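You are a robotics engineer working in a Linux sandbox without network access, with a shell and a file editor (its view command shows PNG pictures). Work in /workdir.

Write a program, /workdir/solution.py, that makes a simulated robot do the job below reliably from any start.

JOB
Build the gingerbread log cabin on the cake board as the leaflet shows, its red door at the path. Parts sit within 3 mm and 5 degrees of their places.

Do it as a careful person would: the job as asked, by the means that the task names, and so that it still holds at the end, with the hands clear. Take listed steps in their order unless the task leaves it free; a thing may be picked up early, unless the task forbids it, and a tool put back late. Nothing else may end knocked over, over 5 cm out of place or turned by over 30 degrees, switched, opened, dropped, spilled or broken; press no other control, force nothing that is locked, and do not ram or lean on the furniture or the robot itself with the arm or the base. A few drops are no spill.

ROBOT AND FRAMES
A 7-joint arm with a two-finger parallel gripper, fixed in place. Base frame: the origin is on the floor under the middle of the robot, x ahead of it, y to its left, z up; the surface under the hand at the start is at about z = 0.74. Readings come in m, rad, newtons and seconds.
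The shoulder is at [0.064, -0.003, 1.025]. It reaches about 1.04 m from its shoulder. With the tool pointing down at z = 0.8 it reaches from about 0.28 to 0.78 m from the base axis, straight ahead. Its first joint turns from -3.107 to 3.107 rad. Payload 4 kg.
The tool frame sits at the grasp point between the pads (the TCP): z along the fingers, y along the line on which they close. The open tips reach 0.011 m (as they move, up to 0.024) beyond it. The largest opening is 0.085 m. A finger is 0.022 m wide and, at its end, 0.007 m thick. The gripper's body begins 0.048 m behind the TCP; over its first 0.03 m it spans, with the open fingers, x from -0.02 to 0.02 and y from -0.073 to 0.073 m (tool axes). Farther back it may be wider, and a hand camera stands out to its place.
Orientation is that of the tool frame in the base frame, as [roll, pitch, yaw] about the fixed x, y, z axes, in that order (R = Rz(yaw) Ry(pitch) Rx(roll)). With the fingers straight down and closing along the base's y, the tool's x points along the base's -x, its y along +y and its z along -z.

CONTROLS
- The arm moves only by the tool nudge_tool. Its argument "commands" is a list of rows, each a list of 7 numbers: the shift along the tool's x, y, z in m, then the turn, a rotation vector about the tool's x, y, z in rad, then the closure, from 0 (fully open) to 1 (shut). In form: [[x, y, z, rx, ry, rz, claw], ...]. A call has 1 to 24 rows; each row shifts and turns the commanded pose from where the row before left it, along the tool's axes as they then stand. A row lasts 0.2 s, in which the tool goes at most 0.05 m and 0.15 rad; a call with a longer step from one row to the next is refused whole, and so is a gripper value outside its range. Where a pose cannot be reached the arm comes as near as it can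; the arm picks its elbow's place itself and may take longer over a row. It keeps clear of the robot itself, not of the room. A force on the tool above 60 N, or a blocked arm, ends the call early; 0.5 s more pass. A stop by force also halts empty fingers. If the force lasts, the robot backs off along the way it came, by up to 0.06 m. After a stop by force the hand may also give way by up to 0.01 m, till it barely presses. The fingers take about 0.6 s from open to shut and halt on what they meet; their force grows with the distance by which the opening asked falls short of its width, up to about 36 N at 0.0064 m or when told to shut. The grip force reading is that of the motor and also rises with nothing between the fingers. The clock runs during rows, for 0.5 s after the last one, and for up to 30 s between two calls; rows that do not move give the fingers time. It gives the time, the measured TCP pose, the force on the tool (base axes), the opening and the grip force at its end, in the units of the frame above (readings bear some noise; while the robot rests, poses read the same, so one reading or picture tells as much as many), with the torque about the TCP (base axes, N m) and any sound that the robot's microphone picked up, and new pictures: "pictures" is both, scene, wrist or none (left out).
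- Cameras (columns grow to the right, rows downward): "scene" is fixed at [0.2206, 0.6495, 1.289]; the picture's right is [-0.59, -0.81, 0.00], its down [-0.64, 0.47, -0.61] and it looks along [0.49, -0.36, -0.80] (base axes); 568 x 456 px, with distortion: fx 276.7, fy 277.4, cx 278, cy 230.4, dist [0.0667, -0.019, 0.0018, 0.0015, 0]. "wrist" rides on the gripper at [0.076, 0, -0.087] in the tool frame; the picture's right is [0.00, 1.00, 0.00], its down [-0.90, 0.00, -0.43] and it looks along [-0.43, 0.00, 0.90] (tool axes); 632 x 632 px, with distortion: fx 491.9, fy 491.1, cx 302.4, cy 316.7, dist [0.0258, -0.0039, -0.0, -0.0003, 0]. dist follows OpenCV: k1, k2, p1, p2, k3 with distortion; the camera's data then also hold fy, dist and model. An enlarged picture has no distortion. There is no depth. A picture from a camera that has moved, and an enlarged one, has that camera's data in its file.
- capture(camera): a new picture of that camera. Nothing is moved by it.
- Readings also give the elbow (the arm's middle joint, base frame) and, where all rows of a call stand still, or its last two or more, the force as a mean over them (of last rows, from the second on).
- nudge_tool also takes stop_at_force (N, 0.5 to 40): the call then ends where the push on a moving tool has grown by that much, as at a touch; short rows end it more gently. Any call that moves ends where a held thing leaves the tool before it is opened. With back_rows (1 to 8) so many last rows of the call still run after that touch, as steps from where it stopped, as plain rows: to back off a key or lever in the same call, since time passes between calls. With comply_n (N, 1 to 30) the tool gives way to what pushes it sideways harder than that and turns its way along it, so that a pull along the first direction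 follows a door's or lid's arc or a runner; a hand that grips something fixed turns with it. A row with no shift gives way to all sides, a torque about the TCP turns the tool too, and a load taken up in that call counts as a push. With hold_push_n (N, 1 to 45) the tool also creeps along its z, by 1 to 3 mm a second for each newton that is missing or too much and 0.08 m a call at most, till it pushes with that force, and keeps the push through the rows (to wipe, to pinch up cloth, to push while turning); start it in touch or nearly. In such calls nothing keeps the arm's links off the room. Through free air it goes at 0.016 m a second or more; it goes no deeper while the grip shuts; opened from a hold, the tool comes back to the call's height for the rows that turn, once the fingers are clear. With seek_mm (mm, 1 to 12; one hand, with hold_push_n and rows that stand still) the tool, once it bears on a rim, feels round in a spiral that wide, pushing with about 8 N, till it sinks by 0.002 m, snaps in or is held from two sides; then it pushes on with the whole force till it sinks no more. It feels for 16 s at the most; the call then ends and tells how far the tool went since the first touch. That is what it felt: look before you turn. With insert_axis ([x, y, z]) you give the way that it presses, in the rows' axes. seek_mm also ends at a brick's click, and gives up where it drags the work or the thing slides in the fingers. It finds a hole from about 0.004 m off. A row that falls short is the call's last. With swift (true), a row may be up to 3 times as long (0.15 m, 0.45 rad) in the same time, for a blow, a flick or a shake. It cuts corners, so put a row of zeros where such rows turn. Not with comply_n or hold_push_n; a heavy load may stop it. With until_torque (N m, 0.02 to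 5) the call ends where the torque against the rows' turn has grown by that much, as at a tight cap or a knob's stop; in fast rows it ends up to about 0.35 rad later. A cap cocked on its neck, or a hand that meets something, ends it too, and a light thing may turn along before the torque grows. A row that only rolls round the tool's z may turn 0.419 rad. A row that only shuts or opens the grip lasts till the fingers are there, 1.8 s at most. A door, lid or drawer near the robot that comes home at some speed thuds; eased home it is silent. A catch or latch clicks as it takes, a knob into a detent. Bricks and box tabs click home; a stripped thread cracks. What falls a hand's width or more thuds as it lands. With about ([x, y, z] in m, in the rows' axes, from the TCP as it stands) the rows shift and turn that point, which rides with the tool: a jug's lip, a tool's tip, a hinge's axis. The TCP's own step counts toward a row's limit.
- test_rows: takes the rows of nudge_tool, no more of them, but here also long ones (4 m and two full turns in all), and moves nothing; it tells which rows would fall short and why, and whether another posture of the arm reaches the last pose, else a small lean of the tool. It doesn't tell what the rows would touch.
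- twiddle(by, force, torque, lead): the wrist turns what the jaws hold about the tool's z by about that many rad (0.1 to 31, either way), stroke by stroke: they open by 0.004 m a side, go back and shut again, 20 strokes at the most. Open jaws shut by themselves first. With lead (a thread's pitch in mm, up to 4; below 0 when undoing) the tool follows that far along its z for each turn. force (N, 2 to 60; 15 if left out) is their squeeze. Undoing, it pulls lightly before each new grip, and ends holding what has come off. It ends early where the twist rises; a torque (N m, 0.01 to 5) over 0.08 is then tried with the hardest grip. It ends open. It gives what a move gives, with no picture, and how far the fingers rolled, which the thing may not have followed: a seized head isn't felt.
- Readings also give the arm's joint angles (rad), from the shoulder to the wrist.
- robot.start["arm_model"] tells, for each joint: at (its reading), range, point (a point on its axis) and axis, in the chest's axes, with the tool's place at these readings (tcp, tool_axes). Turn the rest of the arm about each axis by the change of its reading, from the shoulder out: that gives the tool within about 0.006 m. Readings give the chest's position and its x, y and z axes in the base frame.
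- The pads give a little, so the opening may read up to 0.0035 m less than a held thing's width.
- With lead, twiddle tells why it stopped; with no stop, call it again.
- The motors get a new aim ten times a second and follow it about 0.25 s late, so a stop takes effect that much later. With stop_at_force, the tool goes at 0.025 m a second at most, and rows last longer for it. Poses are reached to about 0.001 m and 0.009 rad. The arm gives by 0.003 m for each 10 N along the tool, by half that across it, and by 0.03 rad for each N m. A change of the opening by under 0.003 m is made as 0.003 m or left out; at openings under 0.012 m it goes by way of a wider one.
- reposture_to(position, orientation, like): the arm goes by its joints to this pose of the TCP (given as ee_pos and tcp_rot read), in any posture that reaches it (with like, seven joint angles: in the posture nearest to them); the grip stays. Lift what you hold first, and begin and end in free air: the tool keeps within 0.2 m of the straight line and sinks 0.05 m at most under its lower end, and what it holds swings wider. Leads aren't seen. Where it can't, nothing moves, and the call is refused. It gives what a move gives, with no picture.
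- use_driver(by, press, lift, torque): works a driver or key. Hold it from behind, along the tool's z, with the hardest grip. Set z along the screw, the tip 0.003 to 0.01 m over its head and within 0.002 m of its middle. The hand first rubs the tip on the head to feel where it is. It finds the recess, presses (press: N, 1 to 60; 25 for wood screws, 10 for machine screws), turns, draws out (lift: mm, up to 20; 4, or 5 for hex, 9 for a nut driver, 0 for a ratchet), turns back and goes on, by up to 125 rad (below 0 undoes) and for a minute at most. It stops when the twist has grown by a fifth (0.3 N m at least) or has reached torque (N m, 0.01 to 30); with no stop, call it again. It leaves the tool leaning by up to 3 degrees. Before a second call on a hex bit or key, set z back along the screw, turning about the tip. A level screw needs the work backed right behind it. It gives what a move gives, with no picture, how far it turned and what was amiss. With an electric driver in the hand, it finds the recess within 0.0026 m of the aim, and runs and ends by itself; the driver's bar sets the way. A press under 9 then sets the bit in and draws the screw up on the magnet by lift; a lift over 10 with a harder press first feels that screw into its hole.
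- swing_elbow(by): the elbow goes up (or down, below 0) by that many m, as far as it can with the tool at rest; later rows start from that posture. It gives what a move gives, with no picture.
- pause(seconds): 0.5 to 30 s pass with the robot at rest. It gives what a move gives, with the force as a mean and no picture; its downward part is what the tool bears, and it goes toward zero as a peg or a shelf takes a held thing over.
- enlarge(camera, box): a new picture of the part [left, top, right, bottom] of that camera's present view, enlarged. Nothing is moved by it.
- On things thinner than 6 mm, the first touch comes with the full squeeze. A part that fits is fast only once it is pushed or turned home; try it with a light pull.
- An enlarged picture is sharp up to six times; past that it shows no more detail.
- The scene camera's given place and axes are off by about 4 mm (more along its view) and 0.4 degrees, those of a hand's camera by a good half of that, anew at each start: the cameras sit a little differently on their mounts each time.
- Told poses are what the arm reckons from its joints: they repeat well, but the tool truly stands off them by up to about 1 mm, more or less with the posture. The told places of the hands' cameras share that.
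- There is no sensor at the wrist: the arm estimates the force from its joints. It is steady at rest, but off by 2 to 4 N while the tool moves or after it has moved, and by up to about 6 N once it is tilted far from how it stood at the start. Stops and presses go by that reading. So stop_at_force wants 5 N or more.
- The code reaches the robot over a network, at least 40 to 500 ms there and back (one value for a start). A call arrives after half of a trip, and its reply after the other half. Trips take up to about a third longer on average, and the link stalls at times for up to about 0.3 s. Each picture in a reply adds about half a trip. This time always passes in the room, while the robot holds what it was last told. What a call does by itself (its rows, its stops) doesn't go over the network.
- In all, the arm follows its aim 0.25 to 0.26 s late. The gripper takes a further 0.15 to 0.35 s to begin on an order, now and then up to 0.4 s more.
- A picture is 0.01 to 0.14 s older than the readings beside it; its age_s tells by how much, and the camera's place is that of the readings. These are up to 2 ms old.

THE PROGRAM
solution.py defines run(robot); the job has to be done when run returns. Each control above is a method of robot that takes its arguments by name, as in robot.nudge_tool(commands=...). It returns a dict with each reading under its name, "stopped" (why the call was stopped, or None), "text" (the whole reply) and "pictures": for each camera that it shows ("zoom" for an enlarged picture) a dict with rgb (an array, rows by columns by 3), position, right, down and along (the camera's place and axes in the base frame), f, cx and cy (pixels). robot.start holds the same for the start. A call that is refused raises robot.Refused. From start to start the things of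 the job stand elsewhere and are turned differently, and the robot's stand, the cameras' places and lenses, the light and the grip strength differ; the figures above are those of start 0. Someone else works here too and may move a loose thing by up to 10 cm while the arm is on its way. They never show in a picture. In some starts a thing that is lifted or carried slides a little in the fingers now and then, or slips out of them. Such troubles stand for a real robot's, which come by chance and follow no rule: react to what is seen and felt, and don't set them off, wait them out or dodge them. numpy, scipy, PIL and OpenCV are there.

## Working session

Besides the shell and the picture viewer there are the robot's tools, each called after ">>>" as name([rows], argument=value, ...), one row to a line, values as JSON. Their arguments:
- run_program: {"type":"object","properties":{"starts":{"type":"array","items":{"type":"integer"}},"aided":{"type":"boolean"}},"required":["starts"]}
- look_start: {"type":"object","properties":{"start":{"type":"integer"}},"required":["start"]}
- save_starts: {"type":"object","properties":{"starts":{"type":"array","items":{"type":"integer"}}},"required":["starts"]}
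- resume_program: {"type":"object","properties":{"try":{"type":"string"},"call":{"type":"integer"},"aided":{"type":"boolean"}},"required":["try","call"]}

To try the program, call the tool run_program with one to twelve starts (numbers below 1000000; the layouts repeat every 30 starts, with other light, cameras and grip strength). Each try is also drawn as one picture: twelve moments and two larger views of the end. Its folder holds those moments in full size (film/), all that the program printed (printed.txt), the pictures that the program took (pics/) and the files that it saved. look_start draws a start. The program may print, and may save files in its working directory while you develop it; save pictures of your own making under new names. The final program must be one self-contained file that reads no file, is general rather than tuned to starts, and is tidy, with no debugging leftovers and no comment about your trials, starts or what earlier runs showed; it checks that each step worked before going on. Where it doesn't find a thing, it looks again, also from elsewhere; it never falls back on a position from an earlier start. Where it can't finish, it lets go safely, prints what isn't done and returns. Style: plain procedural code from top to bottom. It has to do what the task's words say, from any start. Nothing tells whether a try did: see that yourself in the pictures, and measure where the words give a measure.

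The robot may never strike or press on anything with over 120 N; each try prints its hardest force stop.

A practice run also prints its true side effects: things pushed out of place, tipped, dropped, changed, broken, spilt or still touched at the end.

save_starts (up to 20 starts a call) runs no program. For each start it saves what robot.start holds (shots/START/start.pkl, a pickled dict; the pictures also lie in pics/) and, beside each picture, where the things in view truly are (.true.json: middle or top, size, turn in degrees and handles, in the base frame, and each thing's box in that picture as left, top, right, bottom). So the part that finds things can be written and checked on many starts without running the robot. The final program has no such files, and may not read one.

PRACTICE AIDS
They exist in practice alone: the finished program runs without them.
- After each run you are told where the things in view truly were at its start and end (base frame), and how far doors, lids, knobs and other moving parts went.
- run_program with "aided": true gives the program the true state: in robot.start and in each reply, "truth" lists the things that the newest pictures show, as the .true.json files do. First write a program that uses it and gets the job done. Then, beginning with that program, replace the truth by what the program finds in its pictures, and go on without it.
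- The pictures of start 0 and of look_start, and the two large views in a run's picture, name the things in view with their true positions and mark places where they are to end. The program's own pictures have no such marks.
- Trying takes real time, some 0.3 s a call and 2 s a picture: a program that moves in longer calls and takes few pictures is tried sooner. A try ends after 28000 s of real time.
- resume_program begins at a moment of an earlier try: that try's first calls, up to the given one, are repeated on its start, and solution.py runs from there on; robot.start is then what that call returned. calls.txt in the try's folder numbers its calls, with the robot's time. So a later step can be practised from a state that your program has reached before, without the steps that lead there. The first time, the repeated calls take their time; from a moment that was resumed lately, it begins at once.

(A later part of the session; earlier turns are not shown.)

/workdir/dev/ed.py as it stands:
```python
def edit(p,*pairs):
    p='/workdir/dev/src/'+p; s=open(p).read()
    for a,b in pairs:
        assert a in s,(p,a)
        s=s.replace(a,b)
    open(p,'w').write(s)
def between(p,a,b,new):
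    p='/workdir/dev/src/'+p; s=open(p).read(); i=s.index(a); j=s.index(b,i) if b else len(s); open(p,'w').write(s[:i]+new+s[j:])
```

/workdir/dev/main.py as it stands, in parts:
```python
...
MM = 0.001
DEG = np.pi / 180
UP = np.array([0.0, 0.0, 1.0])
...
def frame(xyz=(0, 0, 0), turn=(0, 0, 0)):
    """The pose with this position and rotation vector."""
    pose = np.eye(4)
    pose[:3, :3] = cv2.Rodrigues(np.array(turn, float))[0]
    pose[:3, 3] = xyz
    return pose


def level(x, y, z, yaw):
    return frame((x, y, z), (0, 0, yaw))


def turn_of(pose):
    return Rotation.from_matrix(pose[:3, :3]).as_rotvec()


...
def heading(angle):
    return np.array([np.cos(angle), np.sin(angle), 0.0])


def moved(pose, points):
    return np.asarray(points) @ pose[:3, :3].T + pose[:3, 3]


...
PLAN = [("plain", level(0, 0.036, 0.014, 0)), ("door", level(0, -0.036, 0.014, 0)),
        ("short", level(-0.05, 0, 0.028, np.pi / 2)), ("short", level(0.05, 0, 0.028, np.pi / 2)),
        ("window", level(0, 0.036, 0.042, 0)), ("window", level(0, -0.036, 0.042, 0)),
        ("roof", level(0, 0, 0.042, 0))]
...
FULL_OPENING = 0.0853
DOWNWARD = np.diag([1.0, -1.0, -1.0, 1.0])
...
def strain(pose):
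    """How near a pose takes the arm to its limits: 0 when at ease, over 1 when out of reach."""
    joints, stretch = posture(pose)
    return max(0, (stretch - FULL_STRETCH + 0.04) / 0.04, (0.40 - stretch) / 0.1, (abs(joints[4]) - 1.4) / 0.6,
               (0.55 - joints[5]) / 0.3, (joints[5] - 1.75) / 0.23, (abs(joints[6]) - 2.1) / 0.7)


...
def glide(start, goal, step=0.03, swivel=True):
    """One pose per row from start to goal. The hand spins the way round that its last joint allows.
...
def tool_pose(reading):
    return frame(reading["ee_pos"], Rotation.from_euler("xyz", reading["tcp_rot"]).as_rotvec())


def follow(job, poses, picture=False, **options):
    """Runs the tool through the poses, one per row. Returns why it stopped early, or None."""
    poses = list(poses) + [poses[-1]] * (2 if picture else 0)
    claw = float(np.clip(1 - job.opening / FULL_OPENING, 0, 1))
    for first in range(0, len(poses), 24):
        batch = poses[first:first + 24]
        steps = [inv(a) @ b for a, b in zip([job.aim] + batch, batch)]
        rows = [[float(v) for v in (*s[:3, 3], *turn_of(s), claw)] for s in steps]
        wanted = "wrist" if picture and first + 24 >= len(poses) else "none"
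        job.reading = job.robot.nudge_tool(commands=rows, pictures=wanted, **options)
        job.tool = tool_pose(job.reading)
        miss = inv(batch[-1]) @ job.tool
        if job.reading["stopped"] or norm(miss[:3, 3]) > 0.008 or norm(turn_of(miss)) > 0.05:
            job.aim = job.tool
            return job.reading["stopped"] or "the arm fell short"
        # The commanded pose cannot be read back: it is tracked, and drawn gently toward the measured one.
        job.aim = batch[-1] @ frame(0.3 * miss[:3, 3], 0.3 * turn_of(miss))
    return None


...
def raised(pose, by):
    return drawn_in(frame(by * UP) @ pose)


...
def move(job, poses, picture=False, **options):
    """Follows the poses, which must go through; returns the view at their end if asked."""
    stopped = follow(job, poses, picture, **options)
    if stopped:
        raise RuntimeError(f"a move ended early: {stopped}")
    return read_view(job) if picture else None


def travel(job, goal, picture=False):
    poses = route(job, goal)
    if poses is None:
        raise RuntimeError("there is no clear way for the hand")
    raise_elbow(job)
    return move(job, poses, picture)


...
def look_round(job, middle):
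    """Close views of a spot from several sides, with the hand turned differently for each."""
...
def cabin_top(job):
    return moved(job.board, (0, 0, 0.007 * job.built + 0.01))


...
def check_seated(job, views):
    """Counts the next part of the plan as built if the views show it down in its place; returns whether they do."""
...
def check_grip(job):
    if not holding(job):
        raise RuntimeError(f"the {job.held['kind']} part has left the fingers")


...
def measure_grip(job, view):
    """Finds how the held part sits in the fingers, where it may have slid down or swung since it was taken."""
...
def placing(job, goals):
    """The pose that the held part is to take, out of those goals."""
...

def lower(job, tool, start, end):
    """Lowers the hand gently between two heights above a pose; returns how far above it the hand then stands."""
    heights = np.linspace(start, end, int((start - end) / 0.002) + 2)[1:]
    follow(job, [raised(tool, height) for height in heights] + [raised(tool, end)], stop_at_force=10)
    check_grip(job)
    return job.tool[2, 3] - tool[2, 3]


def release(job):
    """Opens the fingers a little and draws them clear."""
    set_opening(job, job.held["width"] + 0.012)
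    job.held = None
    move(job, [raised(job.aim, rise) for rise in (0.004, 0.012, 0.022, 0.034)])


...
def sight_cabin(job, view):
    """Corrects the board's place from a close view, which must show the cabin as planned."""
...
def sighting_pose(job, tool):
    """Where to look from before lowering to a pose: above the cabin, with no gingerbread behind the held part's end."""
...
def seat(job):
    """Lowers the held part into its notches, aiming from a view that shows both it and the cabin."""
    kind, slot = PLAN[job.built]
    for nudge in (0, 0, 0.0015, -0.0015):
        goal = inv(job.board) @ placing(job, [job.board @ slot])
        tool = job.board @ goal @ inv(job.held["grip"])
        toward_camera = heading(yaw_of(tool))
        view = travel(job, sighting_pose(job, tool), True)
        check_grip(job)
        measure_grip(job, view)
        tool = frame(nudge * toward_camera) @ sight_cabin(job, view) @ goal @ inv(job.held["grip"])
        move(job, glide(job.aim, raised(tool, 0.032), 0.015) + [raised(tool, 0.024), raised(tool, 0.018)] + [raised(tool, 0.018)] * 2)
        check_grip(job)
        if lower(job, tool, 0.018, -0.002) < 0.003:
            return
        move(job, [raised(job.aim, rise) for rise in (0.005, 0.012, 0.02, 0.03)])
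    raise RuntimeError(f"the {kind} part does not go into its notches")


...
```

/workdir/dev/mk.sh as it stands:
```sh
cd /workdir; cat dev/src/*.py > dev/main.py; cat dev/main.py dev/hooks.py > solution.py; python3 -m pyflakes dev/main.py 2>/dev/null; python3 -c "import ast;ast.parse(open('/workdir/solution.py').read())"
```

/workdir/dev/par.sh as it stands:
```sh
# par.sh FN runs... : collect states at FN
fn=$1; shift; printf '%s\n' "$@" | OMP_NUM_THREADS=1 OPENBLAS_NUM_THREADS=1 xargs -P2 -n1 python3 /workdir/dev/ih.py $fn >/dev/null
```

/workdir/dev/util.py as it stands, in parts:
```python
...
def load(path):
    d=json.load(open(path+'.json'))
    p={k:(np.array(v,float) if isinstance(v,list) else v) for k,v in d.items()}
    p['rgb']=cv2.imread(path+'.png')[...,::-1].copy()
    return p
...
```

```bash
cd /workdir; for s in 38 30; do grep -v elbow runs/018_start$s/log.txt | awk '/next 6/{f=1} f' | cut -c1-150 | sed 's/ force \[/ F[/; s/\] \[[-0-9., ]*\]$/]/' | grep -v "changes\|study"; done; sh dev/par.sh sight_cabin,lower runs/018_start{38,30,35,36}
```

```text
[171/p66  243s] == next 6 roof final cost 1.2 pitch 35 skew [-0.  0. -0.] open 39
[176/p68  247s]   picked: moved [-0.  -0.8  0. ] off plan [ 0.3 -0.   0.2]mm [ 0. -0. -0.]deg width 0.0228 0.0228 force 18.5 [-0.3, -0.8, -0.7] 208/0
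[177/p69  251s]   in hand [-0.5 -0.2 -0.3]mm [ 0.1  0.3 -0. ]deg 153/26 TRUE [-0.4 -0.9  0.1] tilt 0
[177/p69  251s]   cabin [ 0.5 -0.2 -0.1]mm [0.  0.  0.2]deg 194/49
[179/p69  254s] STOPPED stopped in row 11: F[-2.0, 0.1, 2.8] 0.0228 [0.6212, 0.1937, 0.8883]
[179/p69  254s]   lowered to 5.3 off [1.  1.1] F[-2.0, 0.1, 2.8]
[181/p70  256s]   in hand [-0.3  0.7 -0.5]mm [0.5 0.1 0. ]deg 153/24 TRUE [-0.1 -1.2  0.1] tilt 1
[181/p70  256s]   cabin [-0.4  0.1 -0. ]mm [-0.   0.  -0.2]deg 201/50
[183/p70  259s] STOPPED stopped in row 11: F[0.6, 0.6, 2.9] 0.0228 [0.6206, 0.1926, 0.8883]
[183/p70  259s]   lowered to 5.2 off [ 0.6 -0.5] F[0.6, 0.6, 2.9]
[185/p71  261s]   in hand [-0.2  1.  -0.3]mm [0.7 0.1 0. ]deg 152/23 TRUE [ 0.1 -1.2 -0.4] tilt 0
[185/p71  261s]   cabin [ 0.1 -0.  -0.2]mm [0.  0.  0.1]deg 197/51
[187/p71  264s] STOPPED stopped in row 11: F[0.3, -0.8, 3.0] 0.0228 [0.6217, 0.1939, 0.8886]
[187/p71  264s]   lowered to 5.9 off [ 0.6 -0.2] F[0.3, -0.8, 3.0]
[189/p72  266s]   in hand [-0.1  1.4 -0.4]mm [ 1.  -0.   0.1]deg 152/25 TRUE [ 0.5 -0.6  0. ] tilt 0
[189/p72  266s]   cabin [-0.1  0.7  0. ]mm [-0.1  0.  -0. ]deg 196/50
[191/p72  270s] STOPPED stopped in row 11: F[-1.0, -0.3, 3.4] 0.0228 [0.6189, 0.1931, 0.8886]
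[191/p72  270s]   lowered to 5.6 off [-0.6  0.4] F[-1.0, -0.3, 3.4]
[192/p72  271s] RAISED in seat : the roof part does not go into its notches
[195/p72  276s]   lowered to -0.4 off [0.4 0. ] F[0.8, -1.1, 2.5]
[207/p78  290s] survey built 6 roof [765.7   8.5] 135
[207/p78  290s] == next 6 roof final cost 0.0 pitch 25 skew [-0.  0. -0.] open 39
[213/p80  295s]   picked: moved [-0.7  0.6  0. ] off plan [-0.6 -0.  -0.1]mm [-0.  -0.1 -0. ]deg width 0.0228 0.0228 force 18.5 [-0.4, -0.8, -0.4] 202
[214/p81  298s]   in hand [ 1.2  0.2 -2.8]mm [ 0.1 -0.9  0. ]deg 124/1 TRUE [-1.1 -0.9 -0.5] tilt 1
[214/p81  298s]   cabin [-0.3  0.2  0.2]mm [ 0.  0. -0.]deg 225/3
[216/p81  301s]   lowered to 4.7 off [1.6 2.1] F[1.0, -0.7, 8.5]
[218/p82  303s]   in hand [ 1.1  3.3 -2.4]mm [ 1.9 -0.8  0.1]deg 118/1 TRUE [-0.4 -0.4 -0.9] tilt 2
[218/p82  303s]   cabin [ 0.1 -1.3  0.5]mm [ 0.   0.  -0.1]deg 210/1
[220/p82  306s] STOPPED stopped in row 11: F[-1.5, -2.2, 1.5] 0.0228 [0.6224, 0.209, 0.8924]
[220/p82  306s]   lowered to 6.1 off [-0.6 -0.1] F[-1.5, -2.2, 1.5]
[222/p83  308s]   in hand [ 2.   1.5 -7.1]mm [ 0.9 -1.3  0.1]deg 131/0 TRUE [-1.2 -0.8 -0.9] tilt 1
[222/p83  308s]   cabin [0.2 0.4 0.1]mm [ 0.   0.1 -0.1]deg 242/2
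[224/p83  311s]   lowered to 0.2 off [-0.2  0.4] F[-1.0, 0.1, 3.9]
[227/p84  314s]   seated [1.5 0.1 0.1]mm [-0.1 -0.1  0.3]deg 178/0 1
[227/p84  314s] end
[173/p65  239s] == next 6 roof final cost 0.0 pitch 25 skew [ 0. -0.  0.] open 39
[178/p67  244s]   picked: moved [-1.5 -1.1  0. ] off plan [-0.1  0.  -0. ]mm [0.  0.1 0. ]deg width 0.0229 0.0229 force 21.0 [0.5, -1.3, -0.8] 195/0
[179/p68  246s] joints [1.323, 1.098, 1.234, 1.007, -0.571, 1.475, -1.377]
[179/p68  246s]   in hand [-0.4  0.1  0.7]mm [-0.2  0.1  0.2]deg 114/1 TRUE [ 0.3 -0.8 -1.3] tilt 0
[179/p68  246s]   cabin [-0.1  1.   0.4]mm [-0.  -0.  -0.1]deg 210/6
[180/p68  247s] joints [1.246, 1.1, 1.23, 1.126, -0.588, 1.339, -1.253]
[181/p68  249s] STOPPED stopped in row 11: F[0.1, -0.7, 1.9] 0.0229 [0.5715, 0.3223, 0.8895]
[181/p68  249s] joints [1.241, 1.114, 1.215, 1.129, -0.592, 1.321, -1.255]
[181/p68  249s]   lowered to 6.3 off [1.3 0.4] F[0.1, -0.7, 1.9]
[182/p68  250s] joints [1.236, 1.075, 1.225, 1.091, -0.564, 1.375, -1.258]
[184/p69  253s]   in hand [-0.5 -1.9  0.8]mm [-1.2  0.2  0.2]deg 115/1 TRUE [ 0.  -0.2 -0.7] tilt 1
[184/p69  253s]   cabin [-0.2 -1.3 -0.7]mm [0.  0.  0.1]deg 206/0
[186/p69  256s] STOPPED stopped in row 9: F[2.0, -0.3, 1.6] 0.0229 [0.5699, 0.322, 0.8923]
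[186/p69  256s]   lowered to 10.2 off [0.5 0.7] F[2.0, -0.3, 1.6]
[188/p70  258s]   in hand [-0.5 -2.9 -2.1]mm [-1.6  0.2  0. ]deg 117/1 TRUE [ 0.4  0.3 -0.5] tilt 1
[188/p70  258s]   cabin [ 0.2 -0.8 -0.7]mm [0. 0. 0.]deg 209/1
[190/p70  262s] STOPPED stopped in row 11: F[0.4, 0.3, 0.4] 0.0229 [0.5692, 0.3204, 0.892]
[190/p70  262s]   lowered to 7.0 off [-0.6  0.7] F[0.4, 0.3, 0.4]
[192/p71  264s]   in hand [-0.5 -2.9 -2.1]mm [-1.6  0.3  0. ]deg 118/1 TRUE [ 0.5 -0.5 -1.3] tilt 0
[192/p71  264s]   cabin [ 0.1  0.1 -0.8]mm [0. 0. 0.]deg 210/1
[194/p71  267s]   lowered to 1.4 off [ 0.6 -0.1] F[-1.0, -2.0, 5.1]
[197/p72  270s]   seated [-0.1  0.1 -0. ]mm [ 0.  -0.2 -0.1]deg 178/8 1
[197/p72  270s] end
```

```bash
cd /workdir; sed -n '175,181p' runs/018_start38/calls.txt | cut -c1-150; cp dev/main.py solution.py; cat >> solution.py <<'E'

def run(robot):
    start = tool_pose(robot.start)
    job = types.SimpleNamespace(robot=robot, reading=robot.start, tool=start, aim=start, opening=0.019)
    print(start)
    sc = robot.capture(camera="scene")["pictures"]["scene"]
    C = np.array(sc["position"]); R = np.column_stack([sc["right"], sc["down"], sc["along"]])
    follow(job, [raised(job.aim, h) for h in np.linspace(0, .2, 8)])
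    p = C + R @ np.array([0, -0.12, 0.27])
    d = R[:, 2]; yaw = np.arctan2(d[1], d[0])
    for pitch, k in ((25 + 20, 0), (25 + 45, 1)):
        goal = level(*p, yaw + np.pi) @ frame(turn=(0, -pitch * DEG, 0)) @ DOWNWARD
        goal = level(*p, yaw + np.pi / 2) @ frame(turn=((0, -35, -55)[k+1] * DEG, 0, 0)) @ frame(turn=(0, -35 * DEG, 0)) @ DOWNWARD if 0 else goal
        print(follow(job, glide(job.aim, goal)), strain(goal))
        q = R.T @ (moved(job.tool, (0, 0, .05)) - C); u = q[:2] / q[2] * sc["f"] + (sc["cx"], sc["cy"])
        robot.enlarge(camera="scene", box=[int(max(0, u[0] - 110)), int(max(0, u[1] - 90)), int(u[0] + 110), int(u[1] + 110)])
E
python3 -c "
import pickle
f=open('runs/018_start38/rec.pkl','rb')
for i in range(180):
    n,k,r=pickle.load(f)
    if i in(176,177,178): print(i,r['ee_pos'],r['tcp_rot'])"
```

```text
175 559.2 s nudge_tool
176 561.2 s nudge_tool
177 566.3 s nudge_tool
178 569.0 s nudge_tool
179 571.9 s nudge_tool
180 573.5 s nudge_tool
181 575.6 s nudge_tool
176 [0.9242, 0.0007, 0.8709] [-3.136, -0.607, 0.286]
177 [0.5666, 0.1423, 0.9225] [3.138, -0.609, 0.759]
178 [0.6208, 0.1941, 0.9003] [-3.138, -0.614, 0.761]
```

>>> resume_program(try="018_start38", call=177)

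```text
start 38: the program ran to its end; ended at 575 s after 6 calls; force stops 0; side effects: gc roof is still touched; picture: runs/019_start38/film.png
truly, at the start (base frame, m): cake board middle [0.63, 0.203, 0.764], turned -47.0 degrees; door log middle [0.447, 0.362, 0.754], turned 117.0 degrees; long log middle [0.717, -0.005, 0.754], turned -63.0 degrees; short log middle [0.338, 0.458, 0.754], turned 87.0 degrees; window log middle [0.39, 0.282, 0.754], turned -11.0 degrees; short log middle [0.839, -0.091, 0.754], turned 139.0 degrees; window log middle [0.525, 0.524, 0.754], turned 162.0 degrees; cabin roof middle [0.939, 0.005, 0.784], turned 106.0 degrees
truly, at the end (base frame, m): cake board middle [0.63, 0.203, 0.764], turned -47.0 degrees; door log middle [0.605, 0.179, 0.766], turned -46.0 degrees; long log middle [0.657, 0.228, 0.766], turned 134.0 degrees; short log middle [0.597, 0.24, 0.78], turned 44.0 degrees; window log middle [0.605, 0.178, 0.794], turned 134.0 degrees; short log middle [0.666, 0.167, 0.78], turned -136.0 degrees; window log middle [0.657, 0.228, 0.794], turned 134.0 degrees; cabin roof middle [0.35, 0.329, 1.265], turned -143.0 degrees
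[[ 0.59509011  0.68670075  0.4175043   0.5666    ]
 [ 0.56447267 -0.72693424  0.39107188  0.1424    ]
 [ 0.57204753  0.00294676 -0.82021518  0.9224    ]
 [ 0.          0.          0.          1.        ]]
None 1.358693510572165
None 1.2718604135625493
```

```bash
cd /workdir; ls runs/019_start38/pics | tail -6; python3 - <<'E'
import cv2,glob,numpy as np
f=sorted(glob.glob('/workdir/runs/019_start38/pics/*zoom*.png'))[-2:]
ims=[cv2.imread(x) for x in f]; print([i.shape for i in ims])
cv2.imwrite('/workdir/dev/a.png',np.hstack([cv2.resize(i,(700,int(700*i.shape[0]/i.shape[1])))[:600] for i in ims]))
E
```

```text
222_scene.json
222_scene.png
225_zoom.json
225_zoom.png
227_zoom.json
227_zoom.png
[(453, 568, 3), (453, 568, 3)]
```

View /workdir/dev/a.png

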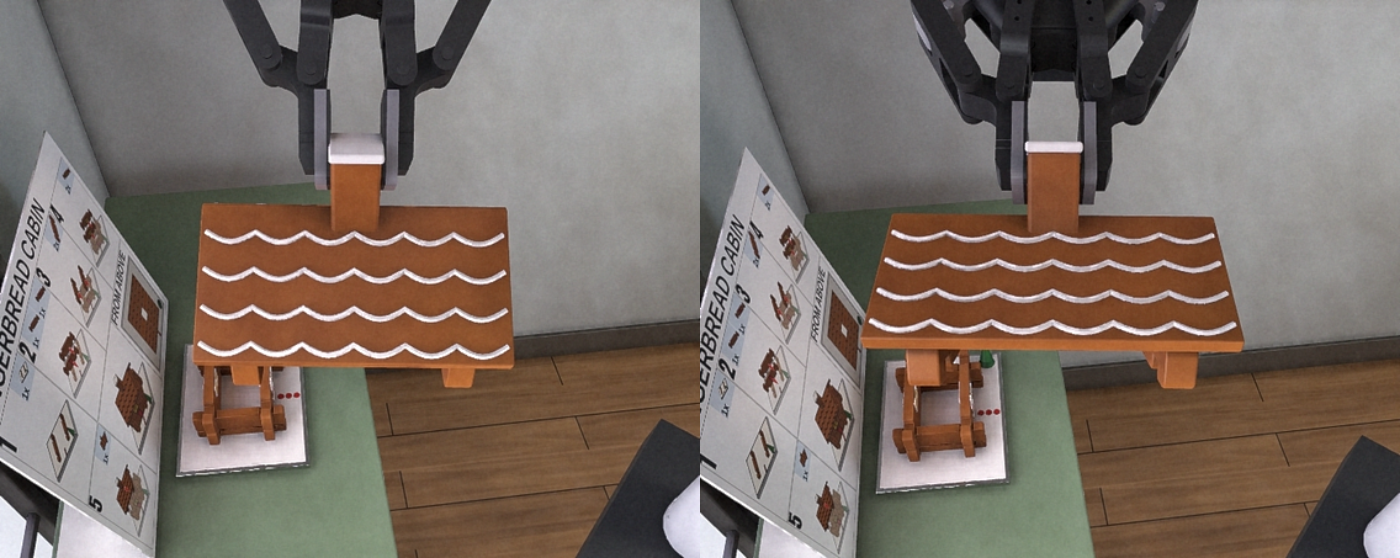

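```bash
cd /workdir; cp dev/main.py solution.py; cat >> solution.py <<'E'

def run(robot):
    start = tool_pose(robot.start)
    job = types.SimpleNamespace(robot=robot, reading=robot.start, tool=start, aim=start, opening=0.019)
    sc = robot.capture(camera="scene")["pictures"]["scene"]
    C = np.array(sc["position"]); R = np.column_stack([sc["right"], sc["down"], sc["along"]])
    follow(job, [raised(job.aim, h) for h in np.linspace(0, .2, 8)])
    ray = R @ np.array([0, -0.6, 1]); ray /= norm(ray)
    p = C + 0.24 * ray + 0.06 * UP
    yaw = np.arctan2(ray[1], ray[0])
    for tip in (-20, -32):
        goal = level(*p, yaw + np.pi / 2) @ frame(turn=(tip * DEG, 0, 0)) @ frame(turn=(0, -35 * DEG, 0)) @ DOWNWARD
        print(follow(job, glide(job.aim, goal)), strain(goal))
        q = R.T @ (p - 0.05 * UP - C); u = q[:2] / q[2] * sc["f"] + (sc["cx"], sc["cy"])
        robot.enlarge(camera="scene", box=[int(max(0, u[0] - 110)), int(max(0, u[1] - 70)), int(u[0] + 110), int(u[1] + 90)])
E
```

```text
(no output)
```

>>> resume_program(try="018_start38", call=177)

```text
start 38: the program ran to its end; ended at 575 s after 6 calls; force stops 0; side effects: gc roof is still touched; picture: runs/020_start38/film.png
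truly, at the start (base frame, m): cake board middle [0.63, 0.203, 0.764], turned -47.0 degrees; door log middle [0.447, 0.362, 0.754], turned 117.0 degrees; long log middle [0.717, -0.005, 0.754], turned -63.0 degrees; short log middle [0.338, 0.458, 0.754], turned 87.0 degrees; window log middle [0.39, 0.282, 0.754], turned -11.0 degrees; short log middle [0.839, -0.091, 0.754], turned 139.0 degrees; window log middle [0.525, 0.524, 0.754], turned 162.0 degrees; cabin roof middle [0.939, 0.005, 0.784], turned 106.0 degrees
truly, at the end (base frame, m): cake board middle [0.63, 0.203, 0.764], turned -47.0 degrees; door log middle [0.605, 0.179, 0.766], turned -46.0 degrees; long log middle [0.657, 0.228, 0.766], turned 134.0 degrees; short log middle [0.597, 0.24, 0.78], turned 44.0 degrees; window log middle [0.605, 0.178, 0.794], turned 134.0 degrees; short log middle [0.666, 0.167, 0.78], turned -136.0 degrees; window log middle [0.657, 0.228, 0.794], turned 134.0 degrees; cabin roof middle [0.377, 0.316, 1.37], turned 128.0 degrees
None 0.3572750488074328
None 0.4589934035950306
```

```bash
cd /workdir; python3 - <<'E'
import cv2,glob,numpy as np
f=sorted(glob.glob('/workdir/runs/020_start38/pics/*zoom*.png'))[-2:]
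ims=[cv2.imread(x) for x in f]; print([i.shape for i in ims])
cv2.imwrite('/workdir/dev/a.png',np.hstack([cv2.resize(i,(700,int(700*i.shape[0]/i.shape[1])))[:440] for i in ims]))
E
```

```text
[(453, 568, 3), (453, 568, 3)]
```

View /workdir/dev/a.png

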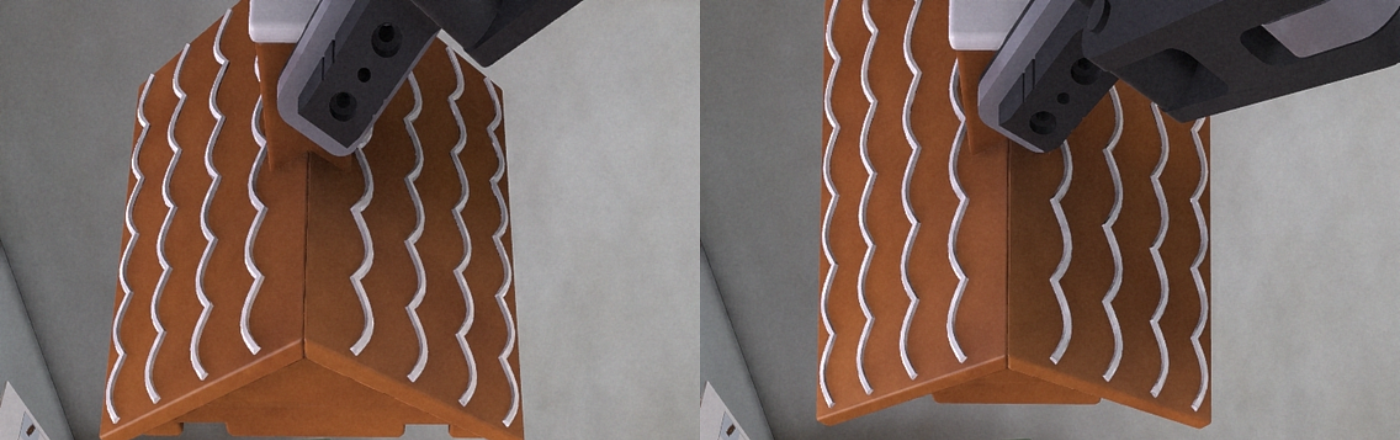

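```bash
cd /workdir; cat > dev/mkres.py <<'E'
"""mkres.py RUN FN K BODY : solution.py that resumes with the job state of that call"""
import sys,pickle,base64
run,fn,k,body=sys.argv[1:]
d=pickle.load(open(f'/workdir/runs/{run}/{fn}.pkl','rb'))[int(k)]
keep={a:d[a] for a in 'tool aim opening mount calibrated height table leaflet board parts held built'.split()}
print(d['name'],d['reading']['time_s'],d['built'])
open('/workdir/solution.py','w').write(open('/workdir/dev/main.py').read()+f"\nimport pickle,base64\n_STATE=pickle.loads(base64.b64decode({base64.b64encode(pickle.dumps(keep))!r}))\n"+open(body).read())
E
cat > dev/x1.py <<'E'
def run(robot):
    job = types.SimpleNamespace(robot=robot, reading=robot.start, **_STATE)
    log=open('log.txt','w',buffering=1)
    kind, slot = PLAN[job.built]
    def plain(tool):
        return lower(job, tool, 0.018, -0.002)
    def circling(tool, r=0.0015):
        hs = np.r_[0.014, np.linspace(0.0095, 0.002, 20), 0, -0.002, -0.002]
        rs = np.r_[0, r/2, np.full(17, r), r/2, r/4, 0, 0, 0]
        follow(job, [frame(rr * heading(k * np.pi / 3)) @ raised(tool, h) for k, (h, rr) in enumerate(zip(hs, rs))], stop_at_force=12)
        return job.tool[2, 3] - tool[2, 3]
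    def seek(tool):
        h = plain(tool)
        if h > 0.003:
            claw = float(np.clip(1 - job.opening / FULL_OPENING, 0, 1))
            job.reading = robot.nudge_tool(commands=[[0,0,0,0,0,0,claw]]*3, hold_push_n=8, seek_mm=4, insert_axis=(-job.tool[2,:3]).tolist())
            job.aim = job.tool = tool_pose(job.reading)
            print('   seek', round(h*1000,1), job.reading['stopped'], [l for l in job.reading['text'].splitlines() if 'seek' in l or 'felt' in l or 'spiral' in l], file=log)
        return job.tool[2, 3] - tool[2, 3]
    for off in ((0,0),(1.5,0),(0,1.5),(-1.5,0),(0,-1.5)):
        for m in (plain, circling, seek):
            goal = inv(job.board) @ placing(job, [job.board @ slot])
            tool = job.board @ goal @ inv(job.held["grip"])
            view = travel(job, sighting_pose(job, tool), True)
            measure_grip(job, view)
            tool = sight_cabin(job, view) @ frame((off[0]*MM, off[1]*MM, 0)) @ goal @ inv(job.held["grip"])
            move(job, glide(job.aim, raised(tool, 0.032), 0.015) + [raised(tool, 0.024), raised(tool, 0.018)] + [raised(tool, 0.018)] * 2)
            E = inv(job.held['taken']) @ job.held['grip']
            h = m(tool)
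            print(off, m.__name__, round(h*1000,1), 'off', (job.board[:3,:3].T @ (job.tool-tool)[:3,3]*1000)[:2].round(1), 'F', job.reading['contact_force'], bool(job.reading['stopped']), 'grip', (E[:3,3]*1000).round(1), (turn_of(E)/DEG).round(1), 'board', (job.board[:2,3]*1000).round(1), file=log)
            move(job, [raised(job.aim, rise) for rise in (0.005, 0.012, 0.02, 0.03)])
E
sh dev/mk.sh; python3 dev/mkres.py 018_start38 sight_cabin -7 dev/x1.py
```

```text
018_start38/p69 566.3 6
```

>>> resume_program(try="018_start38", call=177)

```text
start 38: the program crashed; ended at 579 s after 6 calls; force stops 0; side effects: gc roof is still touched; picture: runs/021_start38/film.png
truly, at the start (base frame, m): cake board middle [0.63, 0.203, 0.764], turned -47.0 degrees; door log middle [0.447, 0.362, 0.754], turned 117.0 degrees; long log middle [0.717, -0.005, 0.754], turned -63.0 degrees; short log middle [0.338, 0.458, 0.754], turned 87.0 degrees; window log middle [0.39, 0.282, 0.754], turned -11.0 degrees; short log middle [0.839, -0.091, 0.754], turned 139.0 degrees; window log middle [0.525, 0.524, 0.754], turned 162.0 degrees; cabin roof middle [0.939, 0.005, 0.784], turned 106.0 degrees
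truly, at the end (base frame, m): cake board middle [0.63, 0.203, 0.764], turned -47.0 degrees; door log middle [0.605, 0.179, 0.766], turned -46.0 degrees; long log middle [0.657, 0.228, 0.766], turned 134.0 degrees; short log middle [0.596, 0.239, 0.78], turned 44.0 degrees; window log middle [0.551, 0.127, 0.831], turned 134.0 degrees; short log middle [0.665, 0.167, 0.78], turned -136.0 degrees; window log middle [0.649, 0.22, 0.801], turned 134.0 degrees; cabin roof middle [0.577, 0.151, 0.878], turned 134.0 degrees; cabin leaflet middle [0.748, 0.324, 0.888], turned -45.0 degrees
Traceback (most recent call last):
  File "solution.py", line 1354, in run
    tool = sight_cabin(job, view) @ frame((off[0]*MM, off[1]*MM, 0)) @ goal @ inv(job.held["grip"])
           ~~~~~~~~~~~^^^^^^^^^^^
  File "solution.py", line 1179, in sight_cabin
    raise RuntimeError("the cabin does not stand as expected")
RuntimeError: the cabin does not stand as expected
```

```bash
cd /workdir; cut -c1-260 runs/021_start38/log.txt
```

```text
(0, 0) plain -0.1 off [0.3 0. ] F [-1.5, -2.0, 3.9] False grip [-0.2  1.4 -5.1] [0.9 0.3 0. ] board [630.1 202.6]
```

```bash
cd /workdir; ls runs/021_start38/pics/*.png runs/021_start38/film | tail -22 | tr '\n' ' '; python3 - <<'E'
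import cv2,glob,numpy as np
f=sorted(glob.glob('/workdir/runs/021_start38/pics/*wrist*.png'))[-2:]
ims=[cv2.imread(x) for x in f]
cv2.imwrite('/workdir/dev/a.png',np.hstack(ims))
E
```

```text
runs/021_start38/pics/222_wrist.png runs/021_start38/pics/224_wrist.png runs/021_start38/pics/228_wrist.png  runs/021_start38/film: 00_561s.png 01_561s.png 02_561s.png 03_561s.png 04_561s.png 05_561s.png 06_579s.png 07_579s.png 08_579s.png 09_579s.png 10_579s.png 11_579s.png 
```

View /workdir/dev/a.png

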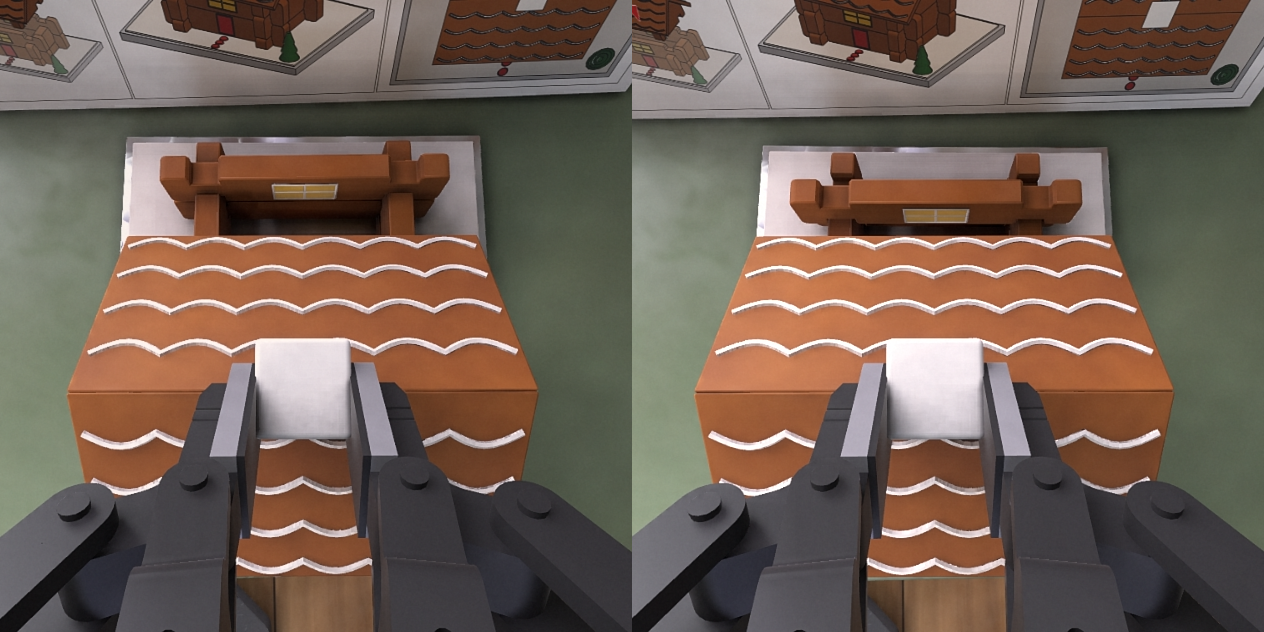

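```bash
cd /workdir; for k in 222 224 228; do python3 -c "
import json;d=json.load(open('runs/021_start38/pics/${k}_wrist.json'));print(d.get('position'))"; done; tail -8 runs/021_start38/calls.txt; python3 - <<'E'
import cv2,glob,numpy as np,pickle
d=pickle.load(open('/workdir/runs/018_start38/sight_cabin.pkl','rb'))[-7]
print(d['pic']['position'],d['file'])
t=d['truth']; t=t['things'] if isinstance(t,dict) else t
for x in t: print(x['name'],x['centre'],x['yaw'],x['tilt'])
f=[d['file'],'/workdir/runs/021_start38/pics/224_wrist.png']
ims=[cv2.imread(x)[200:600] for x in f]
cv2.imwrite('/workdir/dev/a.png',np.hstack(ims))
E
```

```text
[0.5739, 0.1508, 1.0376]
[0.5742, 0.15, 1.0373]
[0.5724, 0.1473, 1.0423]
176 561.2 s nudge_tool
177 566.3 s nudge_tool
178 568.0 s swing_elbow
179 569.3 s nudge_tool
180 572.6 s nudge_tool
181 575.6 s nudge_tool
182 577.2 s nudge_tool
183 579.2 s nudge_tool
[0.5738 0.1507 1.0379] runs/018_start38/pics/220_wrist.png
cake board [0.63, 0.203, 0.764] -47.0 0
door log [0.605, 0.179, 0.766] -46.0 0
long log [0.657, 0.228, 0.766] 134.0 0
short log [0.597, 0.24, 0.78] 44.0 0
window log [0.605, 0.178, 0.794] 134.0 0
short log [0.666, 0.167, 0.78] -136.0 0
window log [0.657, 0.228, 0.794] 134.0 0
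cabin roof [0.578, 0.152, 0.878] 133.0 0
cabin leaflet [0.748, 0.324, 0.888] -45.0 0
```

View /workdir/dev/a.png

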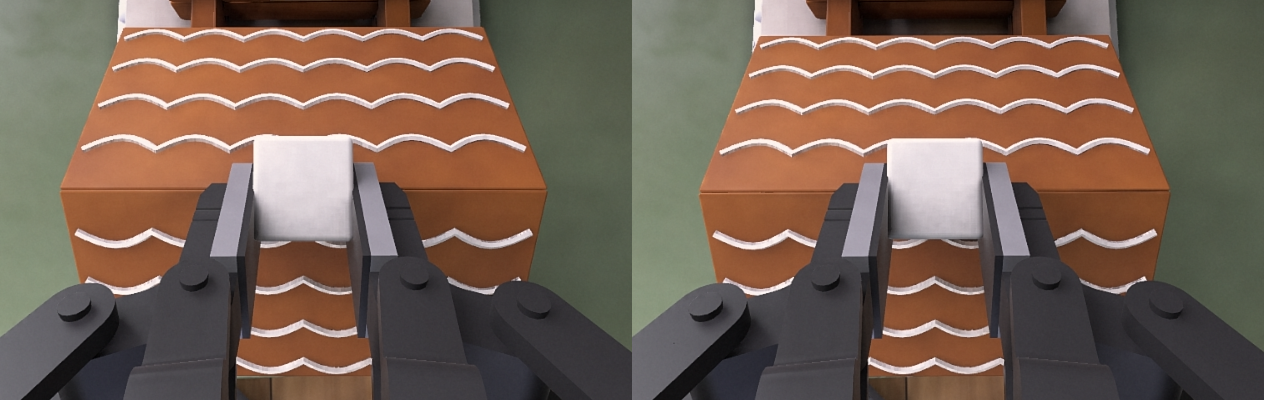

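```bash
cd /workdir; python3 - <<'E'
s=open('/workdir/dev/x1.py').read()
s=s.replace("lower(job, tool, 0.018, -0.002)","lower(job, tool, 0.018, 0.003)")
s=s.replace("np.r_[0.014, np.linspace(0.0095, 0.002, 20), 0, -0.002, -0.002]","np.r_[0.014, np.linspace(0.0085, 0.003, 20), 0.003, 0.003, 0.003]")
s=s.replace("(plain, circling, seek)","(plain, circling)").replace("((0,0),(1.5,0),(0,1.5),(-1.5,0),(0,-1.5))","((2,0),(0,2),(-2,0),(0,-2),(1,0),(0,1),(-1,0),(0,-1),(0,0))")
open('/workdir/dev/x1.py','w').write(s)
E
python3 dev/mkres.py 018_start38 sight_cabin -7 dev/x1.py
```

```text
018_start38/p69 566.3 6
```

>>> resume_program(try="018_start38", call=177)

```text
start 38: the program ran to its end; ended at 765 s after 73 calls; force stops 0; side effects: gc roof is still touched; picture: runs/022_start38/film.png
truly, at the start (base frame, m): cake board middle [0.63, 0.203, 0.764], turned -47.0 degrees; door log middle [0.447, 0.362, 0.754], turned 117.0 degrees; long log middle [0.717, -0.005, 0.754], turned -63.0 degrees; short log middle [0.338, 0.458, 0.754], turned 87.0 degrees; window log middle [0.39, 0.282, 0.754], turned -11.0 degrees; short log middle [0.839, -0.091, 0.754], turned 139.0 degrees; window log middle [0.525, 0.524, 0.754], turned 162.0 degrees; cabin roof middle [0.939, 0.005, 0.784], turned 106.0 degrees
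truly, at the end (base frame, m): cake board middle [0.63, 0.203, 0.764], turned -47.0 degrees; long log middle [0.657, 0.227, 0.766], turned 133.0 degrees; short log middle [0.595, 0.239, 0.78], turned 44.0 degrees; window log middle [0.603, 0.178, 0.794], turned 133.0 degrees; window log middle [0.655, 0.227, 0.794], turned 133.0 degrees; cabin roof middle [0.629, 0.202, 0.871], turned 133.0 degrees; cabin leaflet middle [0.748, 0.324, 0.888], turned -45.0 degrees
```

```bash
cd /workdir; cut -c1-260 runs/022_start38/log.txt
```

```text
(2, 0) plain 6.2 off [0.1 0.6] F [0.1, -1.0, 7.1] False grip [-0.5 -0.2 -0.3] [ 0.1  0.4 -0. ] board [630.3 202.8]
(2, 0) circling 5.7 off [0.3 0.1] F [-0.4, -1.2, 6.0] False grip [-0.3  0.1 -0.2] [0.2 0.1 0. ] board [630.5 202.5]
(0, 2) plain 5.9 off [ 0.2 -0.1] F [0.3, 0.0, 6.8] False grip [ 0.9  0.1 -0.2] [ 0.1 -0.6  0.1] board [629.9 202.6]
(0, 2) circling 5.0 off [ 0.3 -0.1] F [-0.2, 0.0, 5.3] False grip [ 0.8  0.4 -0.1] [ 0.4 -0.5  0.1] board [630.5 202.9]
(-2, 0) plain 6.2 off [0.1 0. ] F [-1.7, -0.6, 6.3] False grip [ 0.8  1.1 -0.2] [ 0.8 -0.6  0.1] board [630.3 204. ]
(-2, 0) circling 5.7 off [0.3 0.1] F [-0.9, -0.3, 6.7] False grip [ 0.8  1.1 -0.1] [ 0.8 -0.5  0.1] board [630.1 204.2]
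(0, -2) plain 6.0 off [0.  0.8] F [-1.1, 1.8, 5.0] False grip [ 0.2  2.7 -7.2] [ 1.5 -0.2  0. ] board [629.3 203.7]
(0, -2) circling 6.0 off [0.  0.1] F [0.0, 0.3, 7.2] False grip [ 0.1  2.9 -7.4] [1.6 0.1 0.1] board [628.5 203. ]
(1, 0) plain 6.3 off [0.7 0.6] F [-0.6, -0.8, 6.0] False grip [-0.4  2.5 -7.3] [1.4 0.4 0.1] board [628.7 201.7]
(1, 0) circling 6.1 off [-0.1  0.4] F [-1.8, 1.1, 6.2] False grip [-0.4  2.4 -7.3] [1.3 0.3 0.1] board [628.4 201.8]
(0, 1) plain 5.8 off [0.3 0.6] F [-0.7, 0.2, 4.6] False grip [-0.4  3.2 -7.2] [1.7 0.4 0.1] board [629.1 201.7]
(0, 1) circling 5.2 off [0.3 0.6] F [1.3, 0.8, 6.8] False grip [-0.4  3.1 -7.4] [1.7 0.4 0.1] board [629.4 202.3]
(-1, 0) plain 6.3 off [0.  0.2] F [-2.1, -1.3, 6.2] False grip [-0.4  2.8 -7.3] [1.5 0.4 0.1] board [630.  203.2]
(-1, 0) circling 5.6 off [0.5 0.4] F [-1.6, -0.4, 6.4] False grip [-0.4  2.5 -7.3] [1.4 0.4 0.1] board [629.8 203. ]
(0, -1) plain 5.4 off [0.6 0.4] F [-0.4, -2.3, 5.8] False grip [-0.9  2.1 -7.4] [1.2 0.7 0.2] board [629.3 203.5]
(0, -1) circling 5.9 off [0.4 0.3] F [-1.5, 0.2, 6.5] False grip [-0.8  2.1 -7.3] [1.2 0.6 0.1] board [629.  203.4]
(0, 0) plain 6.1 off [-0.2  0.6] F [-2.3, -0.4, 5.3] False grip [-1.2  1.9 -7.2] [1.1 0.8 0.2] board [628.9 201.8]
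(0, 0) circling 5.5 off [0.3 0.3] F [-1.6, -1.1, 7.2] False grip [-1.3  2.4 -7.3] [1.4 1.  0.1] board [628.8 202.1]
```

```bash
cd /workdir; cat > dev/x2.py <<'E'
def run(robot):
    job = types.SimpleNamespace(robot=robot, reading=robot.start, **_STATE)
    log=open('log.txt','w',buffering=1)
    kind, slot = PLAN[job.built]
    goal = inv(job.board) @ placing(job, [job.board @ slot])
    tool = job.board @ goal @ inv(job.held["grip"])
    view = travel(job, sighting_pose(job, tool), True)
    measure_grip(job, view)
    tool = sight_cabin(job, view) @ goal @ inv(job.held["grip"])
    move(job, glide(job.aim, raised(tool, 0.032), 0.015) + [raised(tool, 0.024), raised(tool, 0.018)] + [raised(tool, 0.018)] * 2)
    claw = float(np.clip(1 - job.opening / FULL_OPENING, 0, 1))
    aim=job.aim
    for h in [14,11,9,8,7,6,5,4,3,2,1,0,-1,-2,-3,-4,-5,-6,-3,0,2,4,6,8,10,14,20]:
        goal=raised(tool,h*MM); s=inv(aim)@goal; aim=goal
        r=robot.nudge_tool(commands=[[float(v) for v in (*s[:3,3],*turn_of(s),claw)]]+[[0,0,0,0,0,0,claw]]*2)
        print(h,(job.board[:3,:3].T@(tool_pose(r)-tool)[:3,3]*1000).round(1),(job.board[:3,:3].T@r['contact_force']).round(1),r['stopped'] or '',[l for l in r['text'].splitlines() if 'heard' in l] or '',file=log)
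E
python3 dev/mkres.py 018_start38 sight_cabin -7 dev/x2.py
```

```text
018_start38/p69 566.3 6
```

>>> resume_program(try="018_start38", call=177)

```text
start 38: the program ran to its end; ended at 610 s after 30 calls; force stops 0; side effects: gc roof is still touched; picture: runs/023_start38/film.png
truly, at the start (base frame, m): cake board middle [0.63, 0.203, 0.764], turned -47.0 degrees; door log middle [0.447, 0.362, 0.754], turned 117.0 degrees; long log middle [0.717, -0.005, 0.754], turned -63.0 degrees; short log middle [0.338, 0.458, 0.754], turned 87.0 degrees; window log middle [0.39, 0.282, 0.754], turned -11.0 degrees; short log middle [0.839, -0.091, 0.754], turned 139.0 degrees; window log middle [0.525, 0.524, 0.754], turned 162.0 degrees; cabin roof middle [0.939, 0.005, 0.784], turned 106.0 degrees
truly, at the end (base frame, m): cake board middle [0.63, 0.203, 0.764], turned -47.0 degrees; long log middle [0.657, 0.228, 0.766], turned 134.0 degrees; short log middle [0.596, 0.239, 0.78], turned 44.0 degrees; window log middle [0.605, 0.178, 0.794], turned 134.0 degrees; window log middle [0.657, 0.228, 0.794], turned 134.0 degrees; cabin roof middle [0.63, 0.203, 0.859], turned 134.0 degrees; cabin leaflet middle [0.748, 0.324, 0.888], turned -45.0 degrees
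```

```bash
cd /workdir; cut -c1-260 runs/023_start38/log.txt
```

```text
14 [-0.3  0.1 13.6] [-0.2  0.3  1.3]  
11 [-0.2  0.5 10.6] [ 0.3 -0.7  1.3]  
9 [-0.4  0.6  8.9] [-0.3 -0.9  2.4]  
8 [-0.4  0.6  8.1] [-0.5 -0.9  2.6]  
7 [-0.4  0.4  6.8] [ 0.1 -0.3  3.7]  
6 [-0.4  0.5  6.5] [-0.6 -0.1  5.3]  
5 [-0.4  0.3  6.4] [-0.4 -0.   6.4]  
4 [-0.6  0.8  6.3] [-0.7 -0.6  7.7]  
3 [-0.7  0.9  6.1] [-1.2 -1.1  9.5]  
2 [-1.4  0.6  5.5] [-2.  -0.8  8.8]  
1 [-0.9  0.8  5.3] [-1.9 -2.2 10.2]  
0 [ 0.1 -0.   0.6] [-1.  -1.3  4.4]  
-1 [0.2 0.  0.3] [-0.5 -1.   5.4]  
-2 [-0.1 -0.1  0. ] [ 0.3 -1.3  6.9]  
-3 [ 0.1 -0.1 -0.2] [-0.5 -1.1  6.8]  
-4 [ 0.3  0.2 -0.5] [ 0.2 -1.   8. ]  
-5 [ 0.3  0.2 -0.5] [-0.2 -1.6  9.9]  
-6 [ 0.3  0.4 -0.5] [-0.3 -0.6 10.8]  
-3 [ 0.3  0.2 -0.4] [0.1 0.1 6.5]  
0 [-1.3 -0.1 -0.2] [-0.2 -2.3  0.9]  
2 [-0.   0.2  1.4] [-0.7 -2.1 -0.5]  
4 [ 0.1 -0.2  3.7] [ 1.1 -0.6 -2.1]  
6 [ 0.  -0.2  5.4] [ 1.6 -0.1 -1.9]  
8 [ 0.1 -0.1  8. ] [ 1.3  0.  -1.4]  
10 [-0.3  0.1  9.2] [ 0.1 -0.3 -2. ]  
14 [-0.1 -0.3 13.4] [-0.1 -0.2 -0.6]  
20 [-0.2 -0.4 19.9] [-1.1 -0.3 -1.5]  
```

```bash
cd /workdir; cat > /tmp/e2.py <<'E'
import sys; sys.path.insert(0,'/workdir/dev')
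from ed import *
edit('c_arm.py',
('''        miss = inv(batch[-1]) @ job.tool
        if job.reading["stopped"] or norm(miss[:3, 3]) > 0.008 or norm(turn_of(miss)) > 0.05:
            job.aim = job.tool
            return job.reading["stopped"] or "the arm fell short"
        # The commanded pose cannot be read back: it is tracked, and drawn gently toward the measured one.
''','''        # The commanded pose cannot be read back: it is tracked, and in free air drawn gently toward the measured one.
        miss = np.eye(4) if "stop_at_force" in options else inv(batch[-1]) @ job.tool
        if job.reading["stopped"] or norm(miss[:3, 3]) > 0.008 or norm(turn_of(miss)) > 0.05:
            job.aim = job.tool
            return job.reading["stopped"] or "the arm fell short"
'''))
between('h_handle.py','def lower(','def release(','''def lower(job, tool, start, end, force=10):
    """Lowers the hand between two heights above a pose and eases off; returns how far above it the hand then stands."""
    heights = [*np.linspace(start, end, int((start - end) / 0.002) + 2)[1:], end, *np.arange(end, -0.002, 0.004), -0.002]
    follow(job, [raised(tool, height) for height in heights], stop_at_force=force)
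    check_grip(job)
    return job.tool[2, 3] - tool[2, 3]


''')
edit('h_handle.py',
('''        if lower(job, tool, 0.018, -0.002) < 0.003:
            return
''','''        height = lower(job, tool, 0.018, -0.002)
        if 0.002 < height < 0.009:
            # The notches are snug at their mouths.
            height = lower(job, tool, job.aim[2, 3] - tool[2, 3], -0.013, 20)
        if height < 0.003:
            return
'''))
E
python3 /tmp/e2.py; cat dev/ed.py; sh dev/mk.sh; grep -n "def lower" -A10 dev/main.py; cat > dev/x3.py <<'E'
def run(robot):
    job = types.SimpleNamespace(robot=robot, reading=robot.start, **_STATE)
    global lower
    f=lower
    def lower(*a):
        h=f(*a); print(a[2:],round(h*1000,1),job.reading['contact_force'],job.reading['stopped']); return h
    seat(job); release(job)
    print(check_seated(job, look_round(job, cabin_top(job))))
E
python3 dev/mkres.py 018_start38 sight_cabin -7 dev/x3.py
```

```text
def edit(p,*pairs):
    p='/workdir/dev/src/'+p; s=open(p).read()
    for a,b in pairs:
        assert a in s,(p,a)
        s=s.replace(a,b)
    open(p,'w').write(s)
def between(p,a,b,new):
    p='/workdir/dev/src/'+p; s=open(p).read(); i=s.index(a); j=s.index(b,i) if b else len(s); open(p,'w').write(s[:i]+new+s[j:])
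1146:def lower(job, tool, start, end, force=10):
1147-    """Lowers the hand between two heights above a pose and eases off; returns how far above it the hand then stands."""
1148-    heights = [*np.linspace(start, end, int((start - end) / 0.002) + 2)[1:], end, *np.arange(end, -0.002, 0.004), -0.002]
1149-    follow(job, [raised(tool, height) for height in heights], stop_at_force=force)
1150-    check_grip(job)
1151-    return job.tool[2, 3] - tool[2, 3]
1152-
1153-
1154-def release(job):
1155-    """Opens the fingers a little and draws them clear."""
1156-    set_opening(job, job.held["width"] + 0.012)
018_start38/p69 566.3 6
```

>>> resume_program(try="018_start38", call=177)

```text
start 38: the program ran to its end; ended at 598 s after 11 calls; force stops 0; side effects: none; picture: runs/024_start38/film.png
truly, at the start (base frame, m): cake board middle [0.63, 0.203, 0.764], turned -47.0 degrees; door log middle [0.447, 0.362, 0.754], turned 117.0 degrees; long log middle [0.717, -0.005, 0.754], turned -63.0 degrees; short log middle [0.338, 0.458, 0.754], turned 87.0 degrees; window log middle [0.39, 0.282, 0.754], turned -11.0 degrees; short log middle [0.839, -0.091, 0.754], turned 139.0 degrees; window log middle [0.525, 0.524, 0.754], turned 162.0 degrees; cabin roof middle [0.939, 0.005, 0.784], turned 106.0 degrees
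truly, at the end (base frame, m): cake board middle [0.63, 0.203, 0.764], turned -47.0 degrees; door log middle [0.605, 0.178, 0.766], turned -46.0 degrees; long log middle [0.657, 0.228, 0.766], turned 134.0 degrees; short log middle [0.597, 0.239, 0.78], turned 44.0 degrees; window log middle [0.606, 0.178, 0.794], turned 134.0 degrees; window log middle [0.658, 0.227, 0.794], turned 134.0 degrees; cabin roof middle [0.632, 0.202, 0.838], turned 134.0 degrees; cabin leaflet middle [0.748, 0.324, 0.888], turned -45.0 degrees
(0.018, -0.002) 6.0 [-1.0, -1.6, 3.5] stopped in row 11: the force on the tool changed by as much as was asked; the commanded pose now lies on the row's line, as far along as the tool got
(np.float64(0.00600840613673459), -0.013, 20) -0.9 [-0.9, -0.4, 4.9] stopped in row 12: the force on the tool changed by as much as was asked; the commanded pose now lies on the row's line, as far along as the tool got
True
```

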